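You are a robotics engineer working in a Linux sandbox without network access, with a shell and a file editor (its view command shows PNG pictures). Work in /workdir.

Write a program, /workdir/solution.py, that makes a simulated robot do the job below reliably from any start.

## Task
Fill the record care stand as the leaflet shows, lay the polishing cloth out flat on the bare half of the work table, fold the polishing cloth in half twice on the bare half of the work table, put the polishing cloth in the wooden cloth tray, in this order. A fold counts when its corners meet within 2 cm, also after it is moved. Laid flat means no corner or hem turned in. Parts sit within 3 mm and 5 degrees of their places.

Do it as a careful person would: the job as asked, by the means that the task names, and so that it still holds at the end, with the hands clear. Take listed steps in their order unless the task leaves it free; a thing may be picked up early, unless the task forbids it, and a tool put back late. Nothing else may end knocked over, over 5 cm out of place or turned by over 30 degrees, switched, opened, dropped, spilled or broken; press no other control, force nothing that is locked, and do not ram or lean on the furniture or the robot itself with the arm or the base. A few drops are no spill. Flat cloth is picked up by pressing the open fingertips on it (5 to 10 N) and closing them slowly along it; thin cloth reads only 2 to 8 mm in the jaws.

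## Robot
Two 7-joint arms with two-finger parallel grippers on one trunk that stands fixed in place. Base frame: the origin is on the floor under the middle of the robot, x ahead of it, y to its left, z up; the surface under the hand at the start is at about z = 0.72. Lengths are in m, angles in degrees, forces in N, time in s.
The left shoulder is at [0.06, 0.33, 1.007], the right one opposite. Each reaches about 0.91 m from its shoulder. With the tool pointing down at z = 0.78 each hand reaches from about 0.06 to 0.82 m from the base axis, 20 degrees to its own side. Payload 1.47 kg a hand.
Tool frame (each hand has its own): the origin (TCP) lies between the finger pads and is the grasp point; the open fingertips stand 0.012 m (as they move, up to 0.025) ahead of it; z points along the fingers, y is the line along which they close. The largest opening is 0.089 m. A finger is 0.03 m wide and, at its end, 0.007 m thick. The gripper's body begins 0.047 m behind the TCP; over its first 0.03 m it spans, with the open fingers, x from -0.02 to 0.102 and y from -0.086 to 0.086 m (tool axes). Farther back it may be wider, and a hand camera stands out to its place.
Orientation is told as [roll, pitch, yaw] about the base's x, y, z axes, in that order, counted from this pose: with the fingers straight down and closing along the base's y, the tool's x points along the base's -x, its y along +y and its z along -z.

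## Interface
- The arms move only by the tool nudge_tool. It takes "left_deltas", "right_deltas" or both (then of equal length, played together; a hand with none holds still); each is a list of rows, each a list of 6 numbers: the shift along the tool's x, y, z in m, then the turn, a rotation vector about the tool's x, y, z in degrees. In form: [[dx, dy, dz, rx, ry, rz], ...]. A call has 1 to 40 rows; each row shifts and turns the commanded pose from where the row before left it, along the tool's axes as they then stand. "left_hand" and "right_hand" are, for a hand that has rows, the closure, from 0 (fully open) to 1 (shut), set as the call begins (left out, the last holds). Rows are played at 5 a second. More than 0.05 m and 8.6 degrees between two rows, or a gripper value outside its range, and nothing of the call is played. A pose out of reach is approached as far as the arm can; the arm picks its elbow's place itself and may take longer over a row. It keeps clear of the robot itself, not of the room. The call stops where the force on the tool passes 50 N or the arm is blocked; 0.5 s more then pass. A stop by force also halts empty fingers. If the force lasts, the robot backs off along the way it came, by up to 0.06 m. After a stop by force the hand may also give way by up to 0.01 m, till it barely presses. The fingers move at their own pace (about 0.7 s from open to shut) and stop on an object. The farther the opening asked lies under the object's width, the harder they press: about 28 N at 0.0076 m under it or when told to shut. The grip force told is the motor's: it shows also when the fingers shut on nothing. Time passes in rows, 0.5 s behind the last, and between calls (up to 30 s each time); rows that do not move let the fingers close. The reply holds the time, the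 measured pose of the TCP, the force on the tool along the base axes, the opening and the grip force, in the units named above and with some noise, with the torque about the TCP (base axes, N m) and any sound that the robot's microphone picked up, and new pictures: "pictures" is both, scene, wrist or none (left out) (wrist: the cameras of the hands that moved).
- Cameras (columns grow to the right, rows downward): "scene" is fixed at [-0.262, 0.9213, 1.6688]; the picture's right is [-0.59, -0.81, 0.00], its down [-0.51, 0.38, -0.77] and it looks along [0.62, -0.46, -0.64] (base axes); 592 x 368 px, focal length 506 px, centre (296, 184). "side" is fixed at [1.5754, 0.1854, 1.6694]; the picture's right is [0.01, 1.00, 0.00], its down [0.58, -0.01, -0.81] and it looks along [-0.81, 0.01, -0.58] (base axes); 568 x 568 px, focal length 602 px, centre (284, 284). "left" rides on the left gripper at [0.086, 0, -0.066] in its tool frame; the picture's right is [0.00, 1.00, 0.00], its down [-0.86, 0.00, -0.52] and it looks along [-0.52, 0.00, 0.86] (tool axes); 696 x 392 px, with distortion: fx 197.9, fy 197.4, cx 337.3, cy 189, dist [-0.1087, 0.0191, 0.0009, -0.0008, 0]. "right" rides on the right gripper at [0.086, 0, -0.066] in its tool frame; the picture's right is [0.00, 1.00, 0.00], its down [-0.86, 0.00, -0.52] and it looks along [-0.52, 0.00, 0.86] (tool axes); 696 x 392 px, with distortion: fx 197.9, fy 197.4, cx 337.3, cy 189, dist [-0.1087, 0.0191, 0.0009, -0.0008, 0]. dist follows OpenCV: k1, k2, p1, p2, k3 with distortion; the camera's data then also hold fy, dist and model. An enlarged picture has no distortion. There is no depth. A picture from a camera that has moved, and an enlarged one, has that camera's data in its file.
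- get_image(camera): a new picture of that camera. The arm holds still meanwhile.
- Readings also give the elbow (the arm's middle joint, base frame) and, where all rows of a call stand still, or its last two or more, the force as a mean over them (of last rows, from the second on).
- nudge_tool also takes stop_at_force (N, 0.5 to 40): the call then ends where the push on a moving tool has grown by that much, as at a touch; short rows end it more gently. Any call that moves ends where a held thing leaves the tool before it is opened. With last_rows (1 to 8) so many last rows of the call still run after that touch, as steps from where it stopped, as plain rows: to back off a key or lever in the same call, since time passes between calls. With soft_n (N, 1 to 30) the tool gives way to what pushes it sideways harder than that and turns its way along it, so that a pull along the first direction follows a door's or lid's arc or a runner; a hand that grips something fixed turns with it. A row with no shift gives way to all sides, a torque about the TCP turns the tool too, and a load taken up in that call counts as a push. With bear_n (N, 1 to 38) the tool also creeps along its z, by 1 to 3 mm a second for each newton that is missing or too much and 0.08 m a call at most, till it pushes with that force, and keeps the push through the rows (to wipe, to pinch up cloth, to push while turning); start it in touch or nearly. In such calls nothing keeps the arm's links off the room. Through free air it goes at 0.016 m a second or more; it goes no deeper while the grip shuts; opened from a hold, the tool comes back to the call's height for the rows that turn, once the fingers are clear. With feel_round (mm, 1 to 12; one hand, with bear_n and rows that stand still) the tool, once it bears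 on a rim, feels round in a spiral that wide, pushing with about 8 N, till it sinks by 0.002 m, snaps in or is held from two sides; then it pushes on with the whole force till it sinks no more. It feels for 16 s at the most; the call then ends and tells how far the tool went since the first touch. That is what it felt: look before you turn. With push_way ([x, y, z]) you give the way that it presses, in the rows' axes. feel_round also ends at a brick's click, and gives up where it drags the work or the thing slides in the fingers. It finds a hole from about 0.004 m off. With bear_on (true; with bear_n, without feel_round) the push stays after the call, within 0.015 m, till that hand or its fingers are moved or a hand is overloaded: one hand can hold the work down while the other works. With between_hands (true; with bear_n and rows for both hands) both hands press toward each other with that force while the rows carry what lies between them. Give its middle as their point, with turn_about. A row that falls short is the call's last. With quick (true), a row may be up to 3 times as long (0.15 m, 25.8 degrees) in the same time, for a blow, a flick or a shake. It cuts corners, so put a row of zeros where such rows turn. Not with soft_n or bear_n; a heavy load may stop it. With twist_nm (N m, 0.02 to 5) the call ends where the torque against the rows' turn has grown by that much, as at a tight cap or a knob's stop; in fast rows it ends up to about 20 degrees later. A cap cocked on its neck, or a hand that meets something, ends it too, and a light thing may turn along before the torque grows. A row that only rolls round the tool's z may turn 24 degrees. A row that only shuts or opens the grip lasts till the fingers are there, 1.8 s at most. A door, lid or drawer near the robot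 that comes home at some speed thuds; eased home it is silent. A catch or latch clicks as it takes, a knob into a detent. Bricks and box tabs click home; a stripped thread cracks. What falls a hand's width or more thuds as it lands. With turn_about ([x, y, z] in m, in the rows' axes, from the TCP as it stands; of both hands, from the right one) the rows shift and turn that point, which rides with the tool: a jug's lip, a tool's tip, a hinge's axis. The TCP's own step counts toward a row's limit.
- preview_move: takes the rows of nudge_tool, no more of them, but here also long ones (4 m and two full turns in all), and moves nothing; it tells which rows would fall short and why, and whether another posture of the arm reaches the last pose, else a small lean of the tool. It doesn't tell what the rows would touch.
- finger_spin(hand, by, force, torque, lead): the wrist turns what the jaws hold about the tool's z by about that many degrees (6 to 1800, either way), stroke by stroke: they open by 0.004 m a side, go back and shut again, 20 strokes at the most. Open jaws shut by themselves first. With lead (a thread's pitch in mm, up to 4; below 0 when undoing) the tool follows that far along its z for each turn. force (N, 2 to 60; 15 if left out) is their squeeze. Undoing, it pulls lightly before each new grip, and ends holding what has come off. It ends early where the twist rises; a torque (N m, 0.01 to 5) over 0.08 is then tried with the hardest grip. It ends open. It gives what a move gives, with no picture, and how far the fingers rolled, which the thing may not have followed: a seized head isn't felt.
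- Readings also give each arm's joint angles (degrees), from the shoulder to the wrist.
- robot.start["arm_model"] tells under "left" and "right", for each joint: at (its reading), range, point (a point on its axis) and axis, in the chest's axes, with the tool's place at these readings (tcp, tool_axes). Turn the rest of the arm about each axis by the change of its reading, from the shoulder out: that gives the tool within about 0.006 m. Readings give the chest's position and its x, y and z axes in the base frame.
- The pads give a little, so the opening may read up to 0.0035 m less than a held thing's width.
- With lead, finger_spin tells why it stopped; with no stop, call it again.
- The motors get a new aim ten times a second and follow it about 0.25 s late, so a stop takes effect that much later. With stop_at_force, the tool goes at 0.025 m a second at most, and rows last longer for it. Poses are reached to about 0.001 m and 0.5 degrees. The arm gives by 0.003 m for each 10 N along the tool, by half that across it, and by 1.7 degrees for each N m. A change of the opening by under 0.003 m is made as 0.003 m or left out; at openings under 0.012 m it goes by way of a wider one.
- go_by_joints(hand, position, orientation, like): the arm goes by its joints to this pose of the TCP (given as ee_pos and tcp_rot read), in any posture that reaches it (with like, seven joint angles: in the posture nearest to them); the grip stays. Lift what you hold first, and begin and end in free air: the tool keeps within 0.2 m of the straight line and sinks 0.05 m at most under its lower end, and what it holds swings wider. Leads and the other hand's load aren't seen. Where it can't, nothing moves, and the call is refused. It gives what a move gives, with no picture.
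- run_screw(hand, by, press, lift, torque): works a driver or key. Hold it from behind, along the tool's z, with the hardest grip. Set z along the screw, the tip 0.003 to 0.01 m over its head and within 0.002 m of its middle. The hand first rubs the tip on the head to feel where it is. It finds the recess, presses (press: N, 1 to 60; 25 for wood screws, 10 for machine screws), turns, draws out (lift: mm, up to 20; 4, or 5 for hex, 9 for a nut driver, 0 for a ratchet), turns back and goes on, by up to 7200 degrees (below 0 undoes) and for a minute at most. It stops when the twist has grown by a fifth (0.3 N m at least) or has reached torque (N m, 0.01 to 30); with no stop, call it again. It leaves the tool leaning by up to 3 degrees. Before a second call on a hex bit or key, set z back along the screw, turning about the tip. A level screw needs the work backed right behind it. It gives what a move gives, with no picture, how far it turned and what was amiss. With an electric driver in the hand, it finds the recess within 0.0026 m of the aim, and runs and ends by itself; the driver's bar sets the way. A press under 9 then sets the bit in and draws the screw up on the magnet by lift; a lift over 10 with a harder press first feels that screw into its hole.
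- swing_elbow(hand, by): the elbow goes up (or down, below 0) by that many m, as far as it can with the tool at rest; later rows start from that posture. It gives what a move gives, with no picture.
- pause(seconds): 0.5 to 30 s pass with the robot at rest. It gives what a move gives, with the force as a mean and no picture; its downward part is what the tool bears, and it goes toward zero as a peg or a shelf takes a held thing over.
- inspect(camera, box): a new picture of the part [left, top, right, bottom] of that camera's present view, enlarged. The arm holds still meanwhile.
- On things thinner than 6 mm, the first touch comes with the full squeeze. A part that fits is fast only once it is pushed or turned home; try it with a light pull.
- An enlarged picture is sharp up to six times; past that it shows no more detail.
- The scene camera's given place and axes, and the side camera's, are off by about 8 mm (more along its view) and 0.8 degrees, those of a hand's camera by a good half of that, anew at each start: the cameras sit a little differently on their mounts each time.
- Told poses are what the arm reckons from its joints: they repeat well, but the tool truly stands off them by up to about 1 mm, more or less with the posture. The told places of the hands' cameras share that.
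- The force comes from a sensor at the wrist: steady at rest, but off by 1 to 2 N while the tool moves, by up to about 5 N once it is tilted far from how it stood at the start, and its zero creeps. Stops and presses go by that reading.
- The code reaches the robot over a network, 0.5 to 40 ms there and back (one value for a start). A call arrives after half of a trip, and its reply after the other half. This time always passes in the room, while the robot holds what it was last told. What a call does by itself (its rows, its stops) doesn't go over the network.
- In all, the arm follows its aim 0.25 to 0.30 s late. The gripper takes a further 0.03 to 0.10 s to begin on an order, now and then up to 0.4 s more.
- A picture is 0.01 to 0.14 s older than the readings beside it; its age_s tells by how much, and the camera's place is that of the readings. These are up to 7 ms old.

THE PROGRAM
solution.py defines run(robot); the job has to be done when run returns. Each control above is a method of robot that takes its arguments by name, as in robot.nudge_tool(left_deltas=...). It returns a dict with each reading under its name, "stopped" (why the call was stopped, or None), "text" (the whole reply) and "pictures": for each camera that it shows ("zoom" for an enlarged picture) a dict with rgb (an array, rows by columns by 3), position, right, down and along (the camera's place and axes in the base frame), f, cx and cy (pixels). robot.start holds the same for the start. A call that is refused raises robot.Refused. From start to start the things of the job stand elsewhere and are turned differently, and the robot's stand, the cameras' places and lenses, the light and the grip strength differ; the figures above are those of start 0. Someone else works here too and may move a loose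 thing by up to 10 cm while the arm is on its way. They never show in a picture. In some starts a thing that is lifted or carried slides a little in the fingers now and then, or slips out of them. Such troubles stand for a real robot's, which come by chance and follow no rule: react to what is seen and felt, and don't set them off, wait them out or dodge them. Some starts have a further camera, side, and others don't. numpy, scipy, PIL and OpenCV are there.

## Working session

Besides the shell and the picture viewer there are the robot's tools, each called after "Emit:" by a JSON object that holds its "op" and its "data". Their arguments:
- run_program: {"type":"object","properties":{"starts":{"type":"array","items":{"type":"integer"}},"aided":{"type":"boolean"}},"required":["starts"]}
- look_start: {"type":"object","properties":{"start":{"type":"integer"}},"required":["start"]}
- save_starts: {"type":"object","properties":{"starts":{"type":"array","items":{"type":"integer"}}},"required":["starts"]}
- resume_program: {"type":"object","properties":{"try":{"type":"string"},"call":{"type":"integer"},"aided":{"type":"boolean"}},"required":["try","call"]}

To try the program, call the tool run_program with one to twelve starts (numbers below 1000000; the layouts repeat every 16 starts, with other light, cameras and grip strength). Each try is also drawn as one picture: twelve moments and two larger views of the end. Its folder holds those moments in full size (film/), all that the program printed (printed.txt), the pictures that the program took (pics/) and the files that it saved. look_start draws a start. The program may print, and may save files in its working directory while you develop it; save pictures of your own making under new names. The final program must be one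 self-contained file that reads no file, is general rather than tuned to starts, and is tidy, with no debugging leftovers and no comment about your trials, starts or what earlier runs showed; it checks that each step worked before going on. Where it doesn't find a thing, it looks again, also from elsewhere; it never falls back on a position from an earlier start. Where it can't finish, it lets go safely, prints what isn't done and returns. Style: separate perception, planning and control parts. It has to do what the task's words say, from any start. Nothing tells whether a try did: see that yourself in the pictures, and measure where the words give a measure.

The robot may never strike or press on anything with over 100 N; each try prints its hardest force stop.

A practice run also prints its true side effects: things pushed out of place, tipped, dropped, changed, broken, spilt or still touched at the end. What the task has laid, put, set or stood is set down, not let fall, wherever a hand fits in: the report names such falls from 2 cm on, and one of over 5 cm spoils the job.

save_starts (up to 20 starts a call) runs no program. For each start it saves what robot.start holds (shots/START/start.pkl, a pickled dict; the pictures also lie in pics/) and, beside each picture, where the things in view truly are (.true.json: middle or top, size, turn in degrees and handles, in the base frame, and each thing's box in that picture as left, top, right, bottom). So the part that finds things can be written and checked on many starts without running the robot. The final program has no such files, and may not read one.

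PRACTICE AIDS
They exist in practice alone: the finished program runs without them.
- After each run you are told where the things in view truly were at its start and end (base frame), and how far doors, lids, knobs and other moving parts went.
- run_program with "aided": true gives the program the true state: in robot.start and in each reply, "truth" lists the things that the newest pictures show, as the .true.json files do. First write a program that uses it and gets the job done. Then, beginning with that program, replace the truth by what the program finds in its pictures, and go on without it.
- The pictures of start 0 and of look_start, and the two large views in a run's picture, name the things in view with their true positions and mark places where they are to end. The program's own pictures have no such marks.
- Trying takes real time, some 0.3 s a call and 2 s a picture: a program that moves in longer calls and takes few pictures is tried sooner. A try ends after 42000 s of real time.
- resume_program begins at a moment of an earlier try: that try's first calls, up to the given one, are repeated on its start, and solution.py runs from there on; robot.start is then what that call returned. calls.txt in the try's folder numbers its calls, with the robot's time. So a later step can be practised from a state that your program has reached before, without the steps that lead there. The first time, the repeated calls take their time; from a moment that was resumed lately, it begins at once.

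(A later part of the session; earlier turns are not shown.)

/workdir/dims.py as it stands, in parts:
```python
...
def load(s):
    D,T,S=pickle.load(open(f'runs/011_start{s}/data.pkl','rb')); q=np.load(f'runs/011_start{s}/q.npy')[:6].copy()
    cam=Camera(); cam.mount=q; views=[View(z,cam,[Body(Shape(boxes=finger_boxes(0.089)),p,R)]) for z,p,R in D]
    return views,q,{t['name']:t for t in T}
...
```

```bash
cd /workdir; cat dbg.py xp.py xq.py e1.py build.py lq.sh show.py
```

```text
# ---- development logging (not part of the final file) ----
import time as _time, pickle as _pickle, traceback as _tb
np.set_printoptions(precision=1, suppress=True, linewidth=200)
_T0 = _time.time(); _LOG = []; _N = [0]; _RIG = [None]; _TRUTH = {}; _LAST = ['']
def log(*a):
    with open('log.txt', 'a') as f: print('%5.1f' % (_RIG[0].readings['time'] if _RIG[0] else 0), *a, file=f)
def _draw(view, bs, name):
    im = view.rgb[..., ::-1].astype(np.uint8).copy()
    for b in bs:
        m = EdgeMatches(view, b, [o for o in bs if o is not b], 0.001)
        for u, w in zip(view.project(b.world(m.points)), m.weights): cv2.circle(im, tuple(int(x) for x in np.round(u)), 1, (0, 255, 0) if w > .3 else (255, 0, 255), -1)
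    cv2.imwrite('d%03d_%s.png' % (_N[0], name), im)
_call = Rig.call
def _logged(self, control, **a):
    _RIG[0] = self; r = _call(self, control, **a); _N[0] += 1
    t = r.get('truth')
    if t: _TRUTH.update({x['name']: x for x in (t['things'] if isinstance(t, dict) else t)})
    if control == 'inspect':
        _pickle.dump((r['pictures']['zoom'], a['camera'], self.cameras[a['camera']].mount, self.cameras[a['camera']].gains, {s: (self.pose(s).at, self.pose(s).axes, self.gap(s)) for s in SIDES}, dict(_TRUTH)), open('v%03d.pkl' % _N[0], 'wb'))
        log('#%d look' % _N[0], a['camera'])
    else:
        sides = [s for s in SIDES if s + '_deltas' in a or a.get('hand') == s]
        log('#%d' % _N[0], control[:5], len(a.get('left_deltas') or a.get('right_deltas') or []), {k: (round(v, 2) if isinstance(v, float) else v) for k, v in a.items() if 'deltas' not in k and k != 'push_way'} or '',
            *['%s %s %s gap %.1f g%.0f F%s' % (s[0], self.pose(s).at * 1000, np.array(self.readings[s + '_tcp_rot']), self.gap(s) * 1000, self.readings[s + '_grip_force'], self.force(s)) for s in sides], ('STOP ' + r['stopped'][:60]) if r.get('stopped') else '')
        _LAST[0] = r.get('text', '')
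        if 'feel_round' in a or 'sound' in r and r['sound']: log('   ', r['text'][:300].replace('\n', ' '), r.get('sound'))
    return r
Rig.call = _logged
_move = Rig.move
def _moved(self, *a, **k):
    r = _move(self, *a, **k)
    if r and 'fell short' in r: log('   SHORT', _LAST[0][:260].replace('\n', ' '), self.readings['left_joint angles'], self.readings['right_joint angles'])
    return r
Rig.move = _moved
def _wrap(cls, name, after=None):
    f = getattr(cls, name)
    def g(self, *a, **k):
        name in ('recheck', 'search') or log('>', name, *[x.name for x in a if isinstance(x, Part)])
        try: r = f(self, *a, **k)
        except Setback as e: log('< SETBACK', name, e); raise
        if after: after(self, r, *a)
        return r
    setattr(cls, name, g)
def _err(name, body):
    t = _TRUTH.get(name)
    return (body.middle - t['centre']) * 1000 if t else None
def _after_stand(self, r):
    log('mount', self.rig.cameras['left'].mount * 1000, 'stand', _err('record care stand', self.stand), round(self.stand.yaw, 2))
_wrap(StandWork, 'find_stand', _after_stand)
for _n in ('find_part', 'pick', 'insert', 'put_in', 'back_off'): _wrap(StandWork, _n)
_wrap(StandWork, 'recheck', lambda self, r, part, body, *a: log('  recheck', None if r is None else ((r.at - body.at) * 1000, _err(part.name, r))))
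_wrap(StandWork, 'search', lambda self, r, parts, views: log('  search', [p.name.split()[-1] + ':' + ('seated' if p in self.seated else str(_err(p.name, self.loose[p])) if p in self.loose else 'LOST') for p in parts]))
_ns = StandWork.note_slide
def _note_slide(self, view):
    load = self.load; was = load.as_seen; e = self.seat(load.part).put(self.rig.pose(self.side).carrying(was)); seen, merit = self.seen_in_hand(view, e, self.things())
    _ns(self, view)
    log('  slide', 'TAKEN' if load.as_seen is not was else '', (seen.at - was.at) * 1000, was.turn_to(seen), 'ev0 %.2f unmoved %.2f fit %.2f' % (load.merit, evidence(view, e, self.things()), merit), 'stand ev %.2f' % evidence(view, fit(self.stand, view, [e, *self.other_parts()]), [e, *self.other_parts()]))
StandWork.note_slide = _note_slide
for _n in ('draw_out', 'spread_from_held', 'lay_by_near_hem', 'lay_by_far_hem', 'pull_in', 'fold_once', 'fold_again', 'put_away'):
    if hasattr(ClothWork, _n): _wrap(ClothWork, _n)
_run = run
def run(robot):
    try: _run(robot)
    except Exception: log(_tb.format_exc()); print(_tb.format_exc()[-200:])
    log('done real %.0f' % (_time.time() - _T0))
# ---- experiment helpers (dev only) ----
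import os as _os, pickle as _pk, re as _re
START = int(_re.search(r'start(\d+)', _os.getcwd()).group(1))
_init = Rig.__init__
def _init2(self, robot):
    f = '/workdir/cache/lens%d.pkl' % START
    if 'scene' in robot.start.get('pictures', {}) and 'left' in robot.start['pictures']:
        _pk.dump(robot.start['pictures'], open(f, 'wb'))
    else:
        robot.start['pictures'] = _pk.load(open(f, 'rb')) if _os.path.exists(f) else _pk.load(open('/workdir/shots/%d/start.pkl' % START, 'rb'))['pictures']
    _init(self, robot)
    _RIG[0] = self
    t = robot.start.get('truth')
    if t: _TRUTH.update({x['name']: x for x in (t['things'] if isinstance(t, dict) else t)})
Rig.__init__ = _init2
def true_corners():
    c = _TRUTH['polishing cloth']; k = np.array(c['own_corners'])
    log('  TRUE corners', (k * 1000).round().astype(int).tolist(), 'open', c['lies_open'], 'top', c['top_z'], 'sides', np.linalg.norm(k - np.roll(k, 1, 0), axis=1) * 1000)
    return k
def snap(rig, cam, pts, name):
    v = rig.look(cam, pts); im = v.rgb[..., ::-1].astype(np.uint8).copy()
    if 'polishing cloth' in _TRUTH:
        for i, u in enumerate(v.project(true_corners())):
            u = tuple(int(x) for x in np.clip(u, -999, 9999)); cv2.circle(im, u, 3, (0, 0, 255), 1); cv2.putText(im, str(i), (u[0] + 4, u[1] - 4), 0, .4, (255, 0, 0), 1)
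    cv2.imwrite('s%03d_%s.png' % (_N[0], name), im); return v
def P(x, y, z, roll=0, pitch=0, yaw=0): return Pose([x, y, z], tool_axes(roll, pitch, yaw))
def overhead(rig, c, name, side='left', h=0.36, half=0.19):
    c = at_height(c, TABLE_Z); goal = look_pose(side, c + [-0.12, 0, h], c, 40); now = rig.pose(side)
    up = Pose(at_height(now.at, max(now.at[2], 0.9)), now.axes)
    rig.move({side: [up, *between(side, up, goal)]}); return snap(rig, side, around(c, half), name)
def xpose(s, x, y, z, pitch=0, yaw=90):
    return within_reach(s, Pose([x, y, max(z, 0.745)], turned([0, np.radians(pitch), 0]) @ tool_axes(0, 0, yaw * SIDES[s])))
def pinch(rig, goals, gap=0.055, bear=7):
    S = list(goals)
    up = {s: Pose(at_height(rig.pose(s).at, max(rig.pose(s).at[2], 0.82)), rig.pose(s).axes) for s in S}
    rig.move({s: [up[s], Pose(at_height(g.at, 0.82), g.axes), Pose(at_height(g.at, 0.76), g.axes)] for s, g in goals.items()}, gaps=dict.fromkeys(S, gap), rest=0)
    rig.move({s: [Pose(at_height(g.at, 0.7425), g.axes)] for s, g in goals.items()}, 0.05, rest=1)
    rig.hold(S, 2, bear_n=bear); rig.hold(S, 2, 0.0, bear_n=bear)
    if max(rig.gap(s) for s in S) > 0.003: rig.hold(S, 2, 0.0, bear_n=3)
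def park_right(rig): 
    now = rig.pose('right'); rig.move({'right': [Pose(at_height(now.at, max(now.at[2], 0.85)), now.axes), P(0.42, -0.25, 0.95, yaw=-70)]})
def touch(rig, goals, gap=0.02, bear=5):
    S = list(goals)
    up = {s: Pose(at_height(rig.pose(s).at, max(rig.pose(s).at[2], 0.80)), rig.pose(s).axes) for s in S}
    rig.move({s: [up[s], Pose(at_height(g.at, 0.80), g.axes), Pose(at_height(g.at, 0.765), g.axes)] for s, g in goals.items()}, gaps=dict.fromkeys(S, gap), rest=0)
    rig.move({s: [Pose(at_height(g.at, 0.7212 + fingertip_reach(gap)), g.axes)] for s, g in goals.items()}, 0.05, rest=1)
    rig.hold(S, 2, bear_n=bear)
def shift(rig, sides, d, speed=0.06, **k):
    return rig.move({s: [rig.pose(s).shifted(np.array(d))] for s in sides}, speed, **k)
def sidepose(s, q, theta=42, psi=0):
    axes = turned([np.radians(-SIDES[s] * theta), 0, 0]) @ tool_axes(0, 0, -SIDES[s] * psi)
    return Pose(np.array(q) - 0.024 * axes[:, 2], axes)
def side_posture(rig, s, pose):
    rpy = Rotation.from_matrix(pose.axes @ FINGERS_DOWN).as_euler('xyz', degrees=True)
    rig.call('go_by_joints', hand=s, position=[float(x) for x in pose.at], orientation=[float(x) for x in rpy], like=[0, 5, 0, 135, 50, 60, 130])
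    log(rig.readings[s + '_joint angles'])
def flat_axes(s, el, az, roll):
    k = SIDES[s]; return about_up(k * (90 - az)) @ turned([np.radians(-k * (90 - el)), 0, 0]) @ tool_axes(0, 0, 180 + k * roll)
def flatpose(s, q, el, az, roll, gap=0.0):
    """q: middle of the lower pad's tip line"""
    axes = flat_axes(s, el, az, roll); n = SIDES[s] * axes[:, 1]
    return Pose(np.array(q) + n * gap / 2 - fingertip_reach(gap) * axes[:, 2], axes)
def posture(rig, s, pose, like):
    rpy = Rotation.from_matrix(pose.axes @ FINGERS_DOWN).as_euler('xyz', degrees=True)
    rig.call('go_by_joints', hand=s, position=[float(x) for x in pose.at], orientation=[float(x) for x in rpy], like=like)
    log(rig.readings[s + '_joint angles'])
RUN = int(_re.search(r'runs/(\d+)', _os.getcwd()).group(1))
# ---- cloth experiment helpers (dev only) ----
def dev_bench(rig, fresh=True):
    f = '/workdir/cache/bench%d.pkl' % START
    if fresh:
        rig.move({"right": [RESTING['right']]})
        rig.take_posture("left", *PARKED["left"])
        sw = StandWork(rig); sw.search = lambda *a: True; sw.find_stand()
        b = Bench(rig, sw.board); b.survey()
        _pk.dump((b.board.at, b.board.axes, b.frame.at, b.frame.axes, b.tray.at, b.tray.axes, b.width, rig.cameras['left'].mount, rig.cameras['left'].gains), open(f, 'wb'))
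        t = _TRUTH.get('wooden cloth tray') or _TRUTH.get('tray')
        log('bench', (b.frame.at - b.board.at) * 1000, round(heading(b.frame.axes[:, 0]), 2), 'w %.3f' % b.width, 'tray', t and ((b.tray.at - (t.get('top') or t['centre'])) * 1000, b.tray.yaw - t['yaw'] - 90))
    else:
        d = _pk.load(open(f, 'rb')); b = Bench(rig, Body(BOARD, d[0], d[1])); b.frame = Pose(d[2], d[3]); b.tray = Body(TRAY, d[4], d[5]); b.width = d[6]
        rig.cameras['left'].mount, rig.cameras['left'].gains = d[7:9]
    _BENCH[0] = b
    return b
_BENCH = [None]
def tc():
    c = _TRUTH.get('polishing cloth')
    if not c: return None
    k = _BENCH[0].frame.local(np.array(c['own_corners']))
    log('  TRUE', (k * 1000).round().astype(int).tolist(), 'open', c['lies_open'], 'top %.0f' % (c['top_z'] * 1000 - 720), 'sides', np.linalg.norm(k - np.roll(k, 1, 0), axis=1) * 1000)
    return k
def planpic(view, o, name, polys=(), dots=()):
    im = o.plan.of(view, view.rgb)[..., ::-1].astype(np.uint8)[::-1, ::-1].copy(); n = len(im) - 1
    U = lambda p: tuple(n - int(round(x)) for x in ((np.asarray(p) - o.middle - o.plan.cells[0, 0]) / o.plan.step)[1::-1])
    for p in o.points[::4]: cv2.circle(im, U(p), 0, (255, 0, 255), -1)
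    for poly in polys: cv2.polylines(im, [np.array([U(p) for p in poly])], True, (0, 0, 255), 1)
    for p in dots: cv2.drawMarker(im, U(p), (255, 255, 0), cv2.MARKER_CROSS, 9)
    k = tc()
    for i, p in enumerate([] if k is None else k): cv2.circle(im, U(p), 3, (255, 0, 0), 1); cv2.putText(im, str(i), (U(p)[0] + 4, U(p)[1] - 4), 0, .45, (255, 0, 0), 1)
    cv2.imwrite('s%03d_%s.png' % (_N[0], name), im[170:-180, 120:-120])
_VIEW = [None]
_oi = Outline.__init__
def _oi2(self, views, *a, **k): _oi(self, views, *a, **k); self.view = views[0]
Outline.__init__ = _oi2
def _report(self, o, sq):
    cs = sq.world(CORNERS * HALF); sg = side_gaps(o, sq, (CLOTH_SIDE,) * 2) * 1000
    log('  SEEN area %.2f' % (o.area / CLOTH_SIDE ** 2), 'sq', sq.at[:2] * 1000, '%.1f' % heading(sq.axes[:, 0]), 'sides', sg.min(1), sg.max(1), 'corners', o.gap(cs) * 1000, 'hems', [bool(hem_is_open(o, sq, e)) for e in (-1, 1)], 'flat', is_flat(o, sq))
    planpic(o.view, o, 'state', [cs])
ClothWork.report = _report
_ss = side_spike
def side_spike(o, held):
    r = _ss(o, held); log('  spikes', [((p[:2] * 1000).round(), round(a), round(apart(p, held) * 1000)) for p, d, a in o.spikes()], r and r[0] * 1000)
    planpic(o.view, o, 'kite', dots=[r[0]] if r else []); return r
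def run(robot):
    rig = Rig(robot); b = dev_bench(rig); V = (START // 16) % 4
    c = ClothWork(rig, b); c.variant = [(0.032, 90, 0.04), (0.035, 0, 0.04), (0.04, 45, 0.05), (0.025, 90, 0.03)][V]; c.rounds = 3
    try: c.lay_flat()
    except Unfinished:
        b.rest('right'); o = c.observe(); c.report(o, fit_oblong(o, (CLOTH_SIDE,) * 2))
import glob,sys
# build.py final | build.py [extra files...]
parts=[open(f).read().strip('\n') for f in sorted(glob.glob('/workdir/src/*.py'))]
text='\n\n\n'.join(parts)+'\n'
if sys.argv[1:]!=['final']:
    for f in sys.argv[1:]: text+='\n\n'+open(f).read()
    text+=open('/workdir/dbg.py').read()
open('/workdir/solution.py','w').write(text); compile(text,'solution.py','exec'); print(len(text.splitlines()),'lines')
#!/bin/bash
# lq.sh run [filter-regex] -> cloth log without plain moves
for d in runs/$1*; do echo "== $d"; sed -n '/ bench \|TRUE\|> /,$p' $d/log.txt | grep -v " look \|File\|\^\^\|^    " | grep "${2:-STOP\|SHORT\|SETBACK\|TRUE\|SEEN\|spikes\| > \|done\|Error\|bench\|hand': 1.0, 'bear}" | sed -e "s/array(//g; s/'[a-z]*_hand': [0-9.]*,\? \?//g; s/ F\[[^]]*\]//g" -e 's/  */ /g; s/\. / /g; s/\.\]/]/g' | cut -c1-${3:-210}; done
import sys,glob,cv2,numpy as np,os
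# show.py runprefix height [name filters] -> v/a.png of s*.png
a=sys.argv[1:]; H=int(a[1]) if len(a)>1 else 330
runs=sorted(glob.glob('runs/'+a[0]+'*')) if a and a[0]!='-' else sorted(glob.glob('runs/*'))[-1:]
rows=[];W=1800
for run in runs:
    rows.append([]);w=0
    for f in sorted(glob.glob(run+'/s[0-9]*.png')):
        if len(a)>2 and not any(k in os.path.basename(f) for k in a[2:]): continue
        i=cv2.imread(f); i=cv2.resize(i,(int(i.shape[1]*H/i.shape[0]),H),interpolation=cv2.INTER_AREA)
        cv2.putText(i,run.split('start')[1]+':'+os.path.basename(f)[1:-4],(3,12),0,0.42,(255,255,255),1)
        if w+i.shape[1]>W: rows.append([]);w=0
        rows[-1].append(i);w+=i.shape[1]
rows=[np.hstack(r) for r in rows if r];W=max(r.shape[1] for r in rows)
cv2.imwrite('v/a.png',np.vstack([np.pad(r,((0,0),(0,W-r.shape[1]),(0,0))) for r in rows]))
```

```bash
cd /workdir && cat src/d_cloth.py src/b_things.py; sed -n 1,204p src/b_geometry.py | grep -n "^def \|^class \|^    def \|^[A-Z_]* =" 
```

```text
# ======================================================================================
# Perception: the table's edge, the tray and the cloth
# ======================================================================================

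def find_table_edge(view, board):
    """A frame on the table's near edge beside the board, with its x into the table, or None."""
    plan = Plan(Pose(at_height(board.world([-0.15, -0.3, 0]), TABLE_Z), board.axes), 0.3, 0.002)
    wood = plan.of(view, 2 * view.tones[..., 0] - view.tones[..., 2])
    known = ndimage.binary_erosion(plan.known(view), iterations=3)
    rise = known * ndimage.gaussian_filter(wood, (1, 2), order=(1, 0))
    rows, columns = np.arange(len(rise)), np.flatnonzero(known.sum(axis=0) > 60)[::3]
    if len(columns) < 30:
        return None
    slopes = np.arange(-0.3, 0.301, 0.01)
    lines = np.round(rows[:, None, None] + slopes[:, None] * (columns - len(rise) // 2)).astype(int)
    merits = np.percentile(rise[np.clip(lines, 0, len(rise) - 1), columns], 40, axis=-1)
    if merits.max() < 0.03:
        return None
    near = np.clip(lines[np.unravel_index(merits.argmax(), merits.shape)] + np.arange(-2, 3)[:, None], 0, len(rise) - 1)
    weights = np.maximum(rise[near, columns], 0) ** 2
    points = plan.cells[near, columns]
    slope, offset = np.polyfit(points[..., 1].ravel(), points[..., 0].ravel(), 1, w=np.sqrt(weights).ravel())
    return plan.frame.carrying(Pose([offset, 0, 0], about_up(-np.degrees(np.arctan(slope)))))


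def fit_tray(view, guess):
    """The tray as the view shows it near a guess, or None."""
    guesses = [Body(TRAY, guess.at, guess.axes @ about_up(turn)) for turn in range(-5, 6)]
    return locate([view], guesses, 0.014, (), 0.35)


def find_tray(view, edge):
    """The tray, as a dark square on the table, or None."""
    plan = Plan(edge.carrying(Pose([0.42, -0.25, 0.012])), 0.5, 0.005)
    redness = view.tones[..., 0] - 1.5 * view.tones[..., 1]
    pose = find_pattern(view, redness, plan, lambda deep, wide, _: (deep < 0.113) & (wide < 0.113))
    return pose and fit_tray(view, pose)


def yellowness(view):
    """How yellow each pixel is, in a measure by which wood and all greys are alike."""
    red, green, blue = np.moveaxis(np.log(cv2.GaussianBlur(view.rgb, (0, 0), 1.0) + 4.0), -1, 0)
    return (green - blue) + 2 * (green - red)


class Outline:
    """What all the views show as covered by the cloth, at some height over the bench and in the bench's frame."""

    def __init__(self, views, bench, height=0.0015):
        self.middle = np.array([0.16, 0.0, 0.0])
        self.plan = Plan(bench.carrying(Pose(self.middle + UP * height)), 0.42, 0.0012)
        seen, bare = False, False
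        for view in views:
            tint, known = self.plan.of(view, yellowness(view)), self.plan.known(view)
            if known.any():
                seen, bare = seen | known, bare | (known & (tint < np.percentile(tint[known], 25) + 0.22))
        covered = np.broadcast_to(seen & ~bare, self.plan.cells.shape[:2]).astype(np.uint8)
        covered = cv2.morphologyEx(covered, cv2.MORPH_CLOSE, np.ones((3, 3), np.uint8))
        contours = cv2.findContours(covered, cv2.RETR_EXTERNAL, cv2.CHAIN_APPROX_NONE)[0]
        contour = max(contours, key=cv2.contourArea, default=np.zeros((1, 1, 2), np.int32))
        inside = cv2.drawContours(np.zeros_like(covered), [contour], 0, 1, cv2.FILLED)
        self.area = float(inside.sum()) * self.plan.step ** 2
        self.is_whole = bool((seen | ~ndimage.binary_dilation(inside, iterations=2)).all())
        self.centre = self.middle + (self.plan.cells[inside > 0].mean(axis=0) if self.area else 0)
        self.gaps = self.plan.step * (cv2.distanceTransform(1 - inside, cv2.DIST_L2, 5) - cv2.distanceTransform(inside, cv2.DIST_L2, 5))
        self.points = self.evenly_spaced(self.middle + self.plan.cells[contour[:, 0, 1], contour[:, 0, 0]])
        ahead = np.roll(self.points, -5, axis=0) - np.roll(self.points, 5, axis=0)
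        self.normals = unit(np.cross(ahead, UP))
        if ((self.points - self.centre) * self.normals).sum() < 0:
            self.points, self.normals = self.points[::-1], -self.normals[::-1]

    @staticmethod
    def evenly_spaced(points):
        """Points 1 mm apart along a closed line."""
        points = ndimage.gaussian_filter1d(points, 1.0, axis=0, mode="wrap")
        lengths = np.r_[0, np.cumsum(np.linalg.norm(np.diff(points, axis=0), axis=1))]
        return np.c_[tuple(np.interp(np.arange(0, lengths[-1] + 1e-4, 0.001), lengths, values) for values in points.T)]

    def gap(self, points):
        """How far each point lies outside the outline; below zero inside it."""
        cells = (np.atleast_2d(points) - self.middle - self.plan.cells[0, 0]) / self.plan.step
        return ndimage.map_coordinates(self.gaps, cells[:, :2].T, order=1, mode="nearest")

    def spikes(self, arm=25):
        """The outline's outward corners, the sharpest first: each as its place, the way inward and its angle."""
        before, after = (unit(np.roll(self.points, shift, axis=0) - self.points) for shift in (arm, -arm))
        angles = np.degrees(np.arctan2(np.cross(after, before)[:, 2], (after * before).sum(axis=1))) % 360
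        sharpest = np.flatnonzero((angles == ndimage.minimum_filter1d(angles, 2 * arm + 1, mode="wrap")) & (angles < 140))
        return [(self.points[k], unit(before[k] + after[k]), angles[k]) for k in sharpest[np.argsort(angles[sharpest])]]


def fit_oblong(outline, size):
    """The pose of an oblong of this size (along its x and y) that has as much of the outline on its sides as can be."""
    half, best, most = np.array(size) / 2, None, -np.inf
    places = np.arange(-0.1, 0.1001, 0.002)[:, None]
    for yaw in np.arange(-45, 45, 1.5):
        axes = about_up(yaw)
        points, normals = (outline.points[::4] - outline.centre) @ axes, outline.normals[::4] @ axes
        shift, merit = np.zeros(3), 0.0
        for k in (0, 1):
            facing = np.where(np.abs(normals[:, k]) > 0.96, np.sign(normals[:, k]), np.nan)
            merits = (np.abs(points[:, k] - places - facing * half[k]) < 0.004).sum(axis=1)
            merits = merits - 0.5 * (np.abs(points[:, k] - places) > half[k] + 0.008).sum(axis=1)
            shift[k], merit = places[merits.argmax(), 0], merit + merits.max()
        if merit > most:
            best, most = Pose(outline.centre + axes @ shift, axes), merit

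    def residuals(change):
        pose = best.carrying(Pose([*change[:2], 0], about_up(change[2])))
        misses = np.abs(pose.local(outline.points)[:, :2]) - half
        return misses.max(axis=1), np.ones(len(misses))

    for scale in (0.003, 0.002):
        change = solve(lambda change: (residuals(change)[0] / scale, residuals(change)[1]), np.array([0.005, 0.005, 2.0]), 1.0)
        best = best.carrying(Pose([*change[:2], 0], about_up(change[2])))
    return best
# ======================================================================================
# What is known of the things: their sizes and colours, and the leaflet's steps
# ======================================================================================

TABLE_Z = 0.72
TABLE = Body(Shape(boxes=[(0, 2000, -2000, 2000, -50, 0)]), (0, 0, TABLE_Z))

BOARD = Shape(boxes=[(-150, 150, -120, 120, 0, 28)], frames=[(-149.2, 149.2, -119.3, 119.3, 28)])
BOARD_Z = TABLE_Z + BOARD.height

# The stand's x points from the trough to the wells, its y from the pins to the wells.
STAND = Shape(
    cylinders=[(22, -72, 3, 9, 24), (-28, -24, 3, 9, 23.5)],
    boxes=[(-55, 55, -108, 108, 0, 7.5), (2, 55, 5, 108, 0, 24), (-16, 1, 5, 108, 0, 17.5), (-55, -46, 5, 108, 0, 17.5),
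           (-46, -16, 5, 10.5, 0, 17.5), (-46, -16, 102.5, 108, 0, 17.5), (-50, -14, -99, -63, 0, 13.8)],
    rims=[(28, 80, 18.8, 23.6), (28, 28, 12.4, 23.6), (-32, -81, 15.8, 13.8), (-32, -81, 19.5, 13.8),
          (22, -72, 2.4, 23.8), (-28, -24, 2.5, 23.2)],
    frames=[(-55, 55, -108.3, 108.3, 7.2), (2, 55, 5, 108, 23.6), (-46.1, -15.9, 10.4, 102.6, 17.3)],
    spots={"walnut": [(10, -40, 12, 8), (30, -90, 10, 8), (-25, -48, 8, 8), (28, 51, 6, 24), (-8, 40, 4, 18)]})
STAND_FLOOR = 0.008

# The room behind the stand is kept free: the leaflet leans there. In the stand's frame.
LEAFLET = Shape(boxes=[(76, 300, -330, 330, -28, 50), (92, 300, -330, 330, 50, 130), (112, 300, -330, 330, 130, 250)])


@dataclass(frozen=True, eq=False)
class Part:
    """A part of the stand. seat is its place in the stand's frame and depth how far it sinks into or over
    its holder. Each of its holds, the best first, is a width and the fingertips' height above its foot.
    A part that isn't round is taken across its x, at one of the given shifts along its y."""
    name: str
    shape: Shape
    seat: tuple
    depth: float
    holds: tuple
    shifts: tuple = ()

    @property
    def is_round(self):
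        return not self.shifts


PARTS = (
    Part("record wash bottle",
         Shape(cylinders=[(0, 0, 17.9, 0, 75), (0, 0, 10.1, 81, 105)],
               rims=[(0, 0, 17.85, 0.5), (0, 0, 17.9, 20), (0, 0, 17.9, 65.7), (0, 0, 10.1, 81), (0, 0, 10.1, 104)],
               spots={"blue": [(0, 0, 14.5, 79), (0, 0, 18, 70), (0, 0, 18, 10)]}),
         seat=(0.028, 0.080), depth=0.016, holds=((0.036, 0.045),)),
    Part("stylus fluid vial",
         Shape(cylinders=[(0, 0, 11.45, 0, 41), (0, 0, 7.9, 46, 64)],
               rims=[(0, 0, 11.45, 0.5), (0, 0, 11.45, 10.2), (0, 0, 11.45, 35), (0, 0, 7.9, 46), (0, 0, 7.9, 62.7)],
               spots={"green": [(0, 0, 9.8, 43.5), (0, 0, 11.5, 38.5), (0, 0, 11.5, 5)]}),
         seat=(0.028, 0.028), depth=0.016, holds=((0.023, 0.022), (0.023, 0.029), (0.016, 0.047))),
    Part("record weight",
         Shape(cylinders=[(0, 0, 27.5, 0, 14), (0, 0, 15.6, 17.4, 36)],
               rims=[(0, 0, 27.3, 14), (0, 0, 15.6, 17.4), (0, 0, 15.6, 35)],
               spots={"steel": [(0, 0, 22, 16), (0, 0, 10, 36), (0, 0, 4, 36)]}),
         seat=(0.022, -0.072), depth=0.016, holds=((0.032, 0.020),)),
    Part("single adaptor",
         Shape(cylinders=[(0, 0, 18.85, 0, 12.6)],
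               rims=[(0, 0, 18.85, 0), (0, 0, 18.85, 12.6), (0, 0, 3.45, 12.6), (0, 0, 3.45, 0)],
               spots={"yellow": [(0, 0, 15, 13), (0, 0, 8, 13), (0, 0, 15, 0), (0, 0, 8, 0)]}),
         seat=(-0.028, -0.024), depth=0.016, holds=((0.038, 0.003),)),
    Part("velvet record brush",
         Shape(boxes=[(-13.6, 13.6, -44.4, 44.4, 0, 29.5)],
               frames=[(-13.2, 13.2, -44, 44, 0.6), (-13.3, 13.3, -44.1, 44.1, 9.8), (-13.1, 13.1, -44.2, 44.2, 29.1)],
               spots={"beech": [(0, -34, 7, 30), (0, 0, 8, 30), (0, 34, 7, 30)],
                      "velvet": [(x, y, 0, 5) for x in (-8, 0, 8) for y in (-44.2, 44.2)]}),
         seat=(-0.031, 0.0565), depth=0.010, holds=((0.028, 0.014), (0.028, 0.018)),
         shifts=(0, -0.008, 0.008, -0.016, 0.016, -0.022, 0.022)),
    Part("bubble level",
         Shape(cylinders=[(0, 0, 14.7, 0, 17.8)],
               rims=[(0, 0, 14.6, 0.5), (0, 0, 13.1, 18), (0, 0, 4.8, 18)],
               spots={"lime": [(0, 0, 10.5, 18), (0, 0, 8, 18)]}),
         seat=(-0.032, -0.081), depth=0.006, holds=((0.030, 0.0085),)),
)

TRAY = Shape(boxes=[(-112.5, 112.5, -112.5, 112.5, 0, 5), (-112.5, -107.5, -112.5, 112.5, 0, 21.5), (107.5, 112.5, -112.5, 112.5, 0, 21.5),
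                    (-112.5, 112.5, -112.5, -107.5, 0, 21.5), (-112.5, 112.5, 107.5, 112.5, 0, 21.5)],
             frames=[(-111.5, 111.5, -111.5, 111.5, 21.5), (-112, 112, -112, 112, 0.5), (-107, 107, -107, 107, 5.5)])
TRAY_FLOOR = 0.005
TRAY_ROOM = 0.215

CLOTH_SIDE = 0.312

CREAM = np.array([1.0, 0.955, 0.845])

# Green over red and blue over red of each colour, once the board's top is balanced to CREAM.
COLOURS = {
    "blue": ((1.1, 9.0), (1.35, 9.0)),
    "green": ((1.3, 9.0), (0.5, 2.2)),
    "lime": ((1.02, 1.3), (0.0, 0.58)),
    "yellow": ((0.70, 0.99), (0.0, 0.38)),
    "steel": ((0.92, 1.12), (0.895, 1.3)),
    "beech": ((0.80, 0.90), (0.53, 0.71)),
    "velvet": ((0.1, 0.62), (0.2, 0.9)),
    "walnut": ((0.58, 0.88), (0.30, 0.785)),
}

WIDEST_GAP = 0.089
SHOULDERS = {"left": np.array([0.06, 0.33, 1.007]), "right": np.array([0.06, -0.33, 1.007])}
SIDES = {"left": 1.0, "right": -1.0}
HAND_CAMERA = Pose([0.086, 0.0, -0.066], np.c_[[0, 1, 0], [-0.855, 0, -0.518], [-0.518, 0, 0.855]])


def fingertip_reach(gap):
    """Tool z of the fingertips at an opening: the fingers swing on links and reach farther as they shut."""
    return float(np.sqrt(0.055 ** 2 - (gap / 2 - 0.009) ** 2) - 0.030)


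def hand_shape(gap, whole=True):
    """The gripper in the tool's frame: fingers, links and body, and if whole also camera, cable box and wrist."""
    tip, half, links = 1000 * fingertip_reach(gap), 500 * gap, 58 + 310 * gap
    boxes = [(-8, 8, -links, links, -80, -48), (-26, 26, -52, 52, -110, -47)]
    for low, high, wide, thick in ((0, 9, 16, 9), (9, 22, 16, 16), (22, 39, 16, 23), (39, 50, 11, 30), (50, 72, 10, 35)):
        boxes += [(-wide, wide, half, half + thick, tip - high, tip - low),
                  (-wide, wide, -half - thick, -half, tip - high, tip - low)]
    if not whole:
        return Shape(boxes=boxes)
    return Shape(boxes=[*boxes, (68, 110, -17, 17, -102, -46), (30, 80, -10, 10, -130, -90), (-60, -30, -18, 18, -135, -85)],
                 cylinders=[(0, 0, 50, -260, -110)])
5:UP = np.array([0.0, 0.0, 1.0])
6:FINGERS_DOWN = np.diag([-1.0, 1.0, -1.0])
9:def turned(vector):
14:def about_up(degrees):
18:def tool_axes(roll=0.0, pitch=0.0, yaw=0.0):
23:def heading(vector):
27:def wrapped(degrees, period=360.0):
31:def unit(vector):
36:def at_height(point, z):
40:def apart(a, b):
45:def circle(count):
51:def around(point, half, height=0.0):
56:class Shape:
64:    def __init__(self, cylinders=(), boxes=(), rims=(), frames=(), spots=None):
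73:    def edges(self, eye):
95:    def skin(self, spacing=0.006):
108:    def distance(self, points):
118:    def hides(self, points, eye, margin):
135:class Pose:
138:    def __init__(self, at, axes=None):
142:    def world(self, points):
145:    def local(self, points):
148:    def carrying(self, relative):
152:    def relative(self, other):
156:    def inverse(self):
159:    def shifted(self, shift):
162:    def turn_to(self, other):
166:    def toward(self, other, share):
170:class Body(Pose):
173:    def __init__(self, shape, at, axes=None):
178:    def yaw(self):
182:    def tilt(self):
186:    def middle(self):
189:    def put(self, pose):
192:    def moved(self, change):
197:    def skin(self, spacing=0.006):
200:    def distance(self, points):
203:    def hides(self, points, eye, margin):
```

```bash
cd /workdir && ./lq.sh 029 "SEEN\|TRUE\| > \|SETBACK" 200 | head -70; python show.py 029 300 state kite; python - <<'E'
import json
t=json.load(open('/workdir/shots/0/pics/000_scene.true.json')) if False else None
import glob
f=sorted(glob.glob('/workdir/shots/0/**/*.true.json',recursive=True))[0]
t=json.load(open(f))
for x in (t['things'] if isinstance(t,dict) else t):
    if 'cloth' in x['name']: print(x)
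E
```

```text
== runs/029_start17
 4.7 > find_stand
 29.2 SEEN area 0.21 sq [129.1 162.2] -12.6 sides [129.8 -6.1 -13.8 174.7] [242.8 120.4 163.2 253.2] corners [139 -3 181.6 261.4] hems [False, False] flat False
 29.2 TRUE [[203, 22, 1], [265, -23, 5], [179, 83, 1], [77, 65, 1]] open 0.21 top 73 sides [133.1 76.7 136.6 103.6]
 32.5 > draw_out
 57.0 > spread_from_held
 60.8 TRUE [[136, -105, 9], [58, -96, 6], [232, -70, 7], [225, -229, 32]] open 0.29 top 72 sides [154.4 78.6 175.9 161.1]
 95.9 SEEN area 0.35 sq [390.9 -24.7] 42.3 sides [-13.2 100.3 83.1 -20.6] [ 79.6 221.1 229.8 61.1] corners [ 99.5 223.8 81 4.1] hems [False, False] flat False
 95.9 TRUE [[172, -13, 1], [292, 161, 1], [256, 35, 1], [271, -126, 11]] open 0.33 top 53 sides [150.6 211.4 131 162 ]
 99.2 > draw_out
121.8 > spread_from_held
125.6 TRUE [[216, -254, 55], [27, -83, 4], [-37, -46, -72], [13, -194, 16]] open 0.37 top 55 sides [215.2 259.9 106 179.3]
158.7 SEEN area 0.76 sq [243.2 18.3] -15.0 sides [-2.9 -5.5 42 -2.5] [ 3.5 25.9 105.2 86.9] corners [ 8.9 44.2 106.6 4.8] hems [True, False] flat False
158.7 TRUE [[277, -165, 1], [246, 136, 1], [138, 210, 1], [60, -89, 16]] open 0.73 top 27 sides [230.4 302.6 130.9 309.4]
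158.7 > lay_by_near_hem
193.9 SEEN area 0.94 sq [151.3 -20.2] -3.6 sides [-1.2 -2.8 -4.5 -3.9] [29 17.8 6.1 2.8] corners [31.1 -1.4 3.3 -1.3] hems [False, True] flat False
193.9 TRUE [[296, -186, 4], [306, 122, 13], [4, 145, 1], [14, -148, 13]] open 0.9 top 14 sides [284.7 308.3 303.1 293.4]
== runs/029_start46
 9.4 > find_stand
 33.5 SEEN area 0.20 sq [128.9 151.2] -12.6 sides [130.9 -5.5 -14.5 174.9] [242.9 120.9 163.7 253.3] corners [139.5 -3.3 182 261.5] hems [False, False] flat False
 33.5 TRUE [[205, 12, 1], [267, -33, 5], [181, 73, 1], [79, 55, 1]] open 0.21 top 73 sides [133.1 76.7 136.6 103.6]
 36.8 > draw_out
 54.0 < SETBACK draw_out the arm fell short of its goal
 64.2 SEEN area 0.02 sq [-116.9 325.1] -45.0 sides [205.9 265 -8.8 -4.4] [330.8 330.1 245.3 180.5] corners [316.8 265.1 3.7 192.3] hems [False, False] flat False
 64.2 TRUE [[-152, 16, -719], [-59, 130, -719], [-10, 101, -695], [-161, 195, -719]] open 0.26 top -666 sides [179.2 147.1 62.3 180 ]
 67.5 > draw_out
 67.5 < SETBACK draw_out no corner of the cloth is within reach
 74.2 SEEN area 0.02 sq [-117.4 325.4] -45.1 sides [206.5 265.8 -8.6 -5.4] [331.7 331.1 245.9 180.6] corners [316.8 265.7 3.2 193.1] hems [False, False] flat False
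 74.2 TRUE [[-152, 16, -719], [-59, 130, -719], [-10, 101, -695], [-161, 195, -719]] open 0.26 top -666 sides [179.2 147.1 62.3 180 ]
 77.4 > draw_out
 77.4 < SETBACK draw_out no corner of the cloth is within reach
 84.0 SEEN area 0.02 sq [-116.7 325.1] -45.0 sides [205.9 265 -8.4 -5 ] [330.8 330.2 245.5 179.8] corners [316.8 265.3 3.9 192.1] hems [False, False] flat False
 84.0 TRUE [[-152, 16, -719], [-59, 130, -719], [-10, 101, -695], [-161, 195, -719]] open 0.26 top -666 sides [179.2 147.1 62.3 180 ]
== runs/029_start57
 9.9 > find_stand
 34.4 SEEN area 0.20 sq [130.1 150.5] -13.1 sides [130.5 -5.7 -14.5 174.6] [243.9 120.5 164.3 254.1] corners [139.1 -2.8 182.6 262.4] hems [False, False] flat False
 34.4 TRUE [[205, 11, 1], [267, -34, 5], [180, 72, 1], [78, 54, 1]] open 0.21 top 73 sides [133.1 76.7 136.6 103.6]
 37.8 > draw_out
 63.1 > spread_from_held
 66.5 TRUE [[137, -54, 1], [-25, -86, -84], [62, -10, 2], [220, -213, 40]] open 0.42 top 55 sides [183.6 185.7 144 260 ]
 99.3 SEEN area 0.79 sq [217.2 14.1] -1.1 sides [-2.9 -2 44.3 -4.9] [14.4 37.3 63.6 43 ] corners [ 1.4 57.3 57.9 18.3] hems [False, False] flat False
 99.3 TRUE [[60, -139, 1], [86, 176, 2], [288, 73, 42], [291, -100, 27]] open 0.77 top 42 sides [235.7 316.2 230.2 173.7]
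102.6 > draw_out
130.1 > spread_from_held
133.6 TRUE [[-31, -75, -65], [80, -99, 1], [218, -259, 54], [1, -116, 1]] open 0.27 top 54 sides [ 84 131.4 217.8 265.2]
133.6 < SETBACK spread_from_held the cloth shows no second place to take it by
143.2 SEEN area 0.27 sq [ 51.6 -250.9] 42.4 sides [155.4 -3.1 -12 -10.8] [241.3 215.8 32.5 142.2] corners [220.7 2.8 50.8 159.8] hems [False, False] flat False
143.2 TRUE [[-30, -76, -66], [79, -98, 1], [224, -284, 16], [1, -116, 1]] open 0.28 top 48 sides [ 84 129.8 236.3 279.6]
143.2 > pull_in
158.4 SEEN area 0.31 sq [ 119.6 -109.4] -31.9 sides [ -7.4 123.4 -4.4 -17.7] [106.8 230.4 215.4 46.6] corners [126.7 235.3 10.4 66.1] hems [False, False] flat False
158.4 TRUE [[-29, -49, -12], [115, 18, 1], [287, -118, 14], [59, -47, 1]] open 0.31 top 40 sides [ 89 159.4 219.7 239.2]
== runs/029_start8
 9.2 > find_stand
 32.9 SEEN area 0.20 sq [128.3 155.4] -12.7 sides [130.5 -5.6 -14.7 175.3] [243.4 121.2 163.9 253.8] corners [139.8 -2.7 182.4 262 ] hems [False, False] flat False
 32.9 TRUE [[204, 17, 1], [266, -28, 5], [180, 78, 1], [78, 59, 1]] open 0.21 top 73 sides [133.1 76.7 136.6 103.6]
 36.2 > draw_out
 58.2 > spread_from_held
 61.3 TRUE [[10, -211, 1], [-43, -91, -94], [10, -47, 31], [205, -247, 53]] open 0.32 top 59 sides [204.2 162 142.7 280.2]
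 94.2 SEEN area 0.79 sq [237.7 33.2] -11.1 sides [-2.6 -3 52.2 -4.2] [ 0.5 31 75.7 64.1] corners [ 0.9 51.4 83 2.7] hems [True, False] flat False
 94.2 TRUE [[55, -92, 1], [117, 215, 1], [250, 147, 7], [259, -125, 18]] open 0.77 top 23 sides [207.5 313.4 150 272.3]
 94.2 > lay_by_near_hem
130.7 SEEN area 0.91 sq [123.7 -5.5] -10.2 sides [ 7.8 -3 -1.9 -4.8] [44.8 28.7 2 9 ] corners [47.7 9.5 3.4 13.8] hems [False, True] flat False
130.7 TRUE [[-7, -139, 2], [2, 163, 1], [302, 119, 1], [250, -179, 1]] open 0.88 top 16 sides [260.3 302.2 303.4 302.7]
130.7 > pull_in
144.5 SEEN area 0.96 sq [144.6 -4.4] -8.8 sides [ 0.4 -3.8 -1.7 -2.2] [22.5 8.1 2.8 6.3] corners [27.1 7.6 3 7.1] hems [False, True] flat False
144.5 TRUE [[-3, -138, 2], [15, 167, 1], [322, 126, 1], [276, -176, 1]] open 0.93 top 17 sides [281.7 305.6 309.9 305.6]
{'name': 'polishing cloth', 'centre': [0.554, 0.234, 0.742], 'corners': [[0.636, 0.168, 0.725], [0.634, 0.276, 0.728], [0.478, 0.295, 0.735], [0.455, 0.217, 0.732]], 'top_z': 0.793, 'own_corners': [[0.574, 0.213, 0.721], [0.636, 0.168, 0.725], [0.55, 0.274, 0.721], [0.449, 0.256, 0.721]], 'lies_open': 0.21, 'box': [218, 144, 278, 212]}
{'name': 'wooden cloth tray', 'centre': [0.518, -0.177, 0.731], 'size': [0.225, 0.225, 0.022], 'yaw': -98.0, 'tilt': 0, 'foot_top_z': [0.72, 0.742], 'box': [35, 126, 159, 213]}
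```

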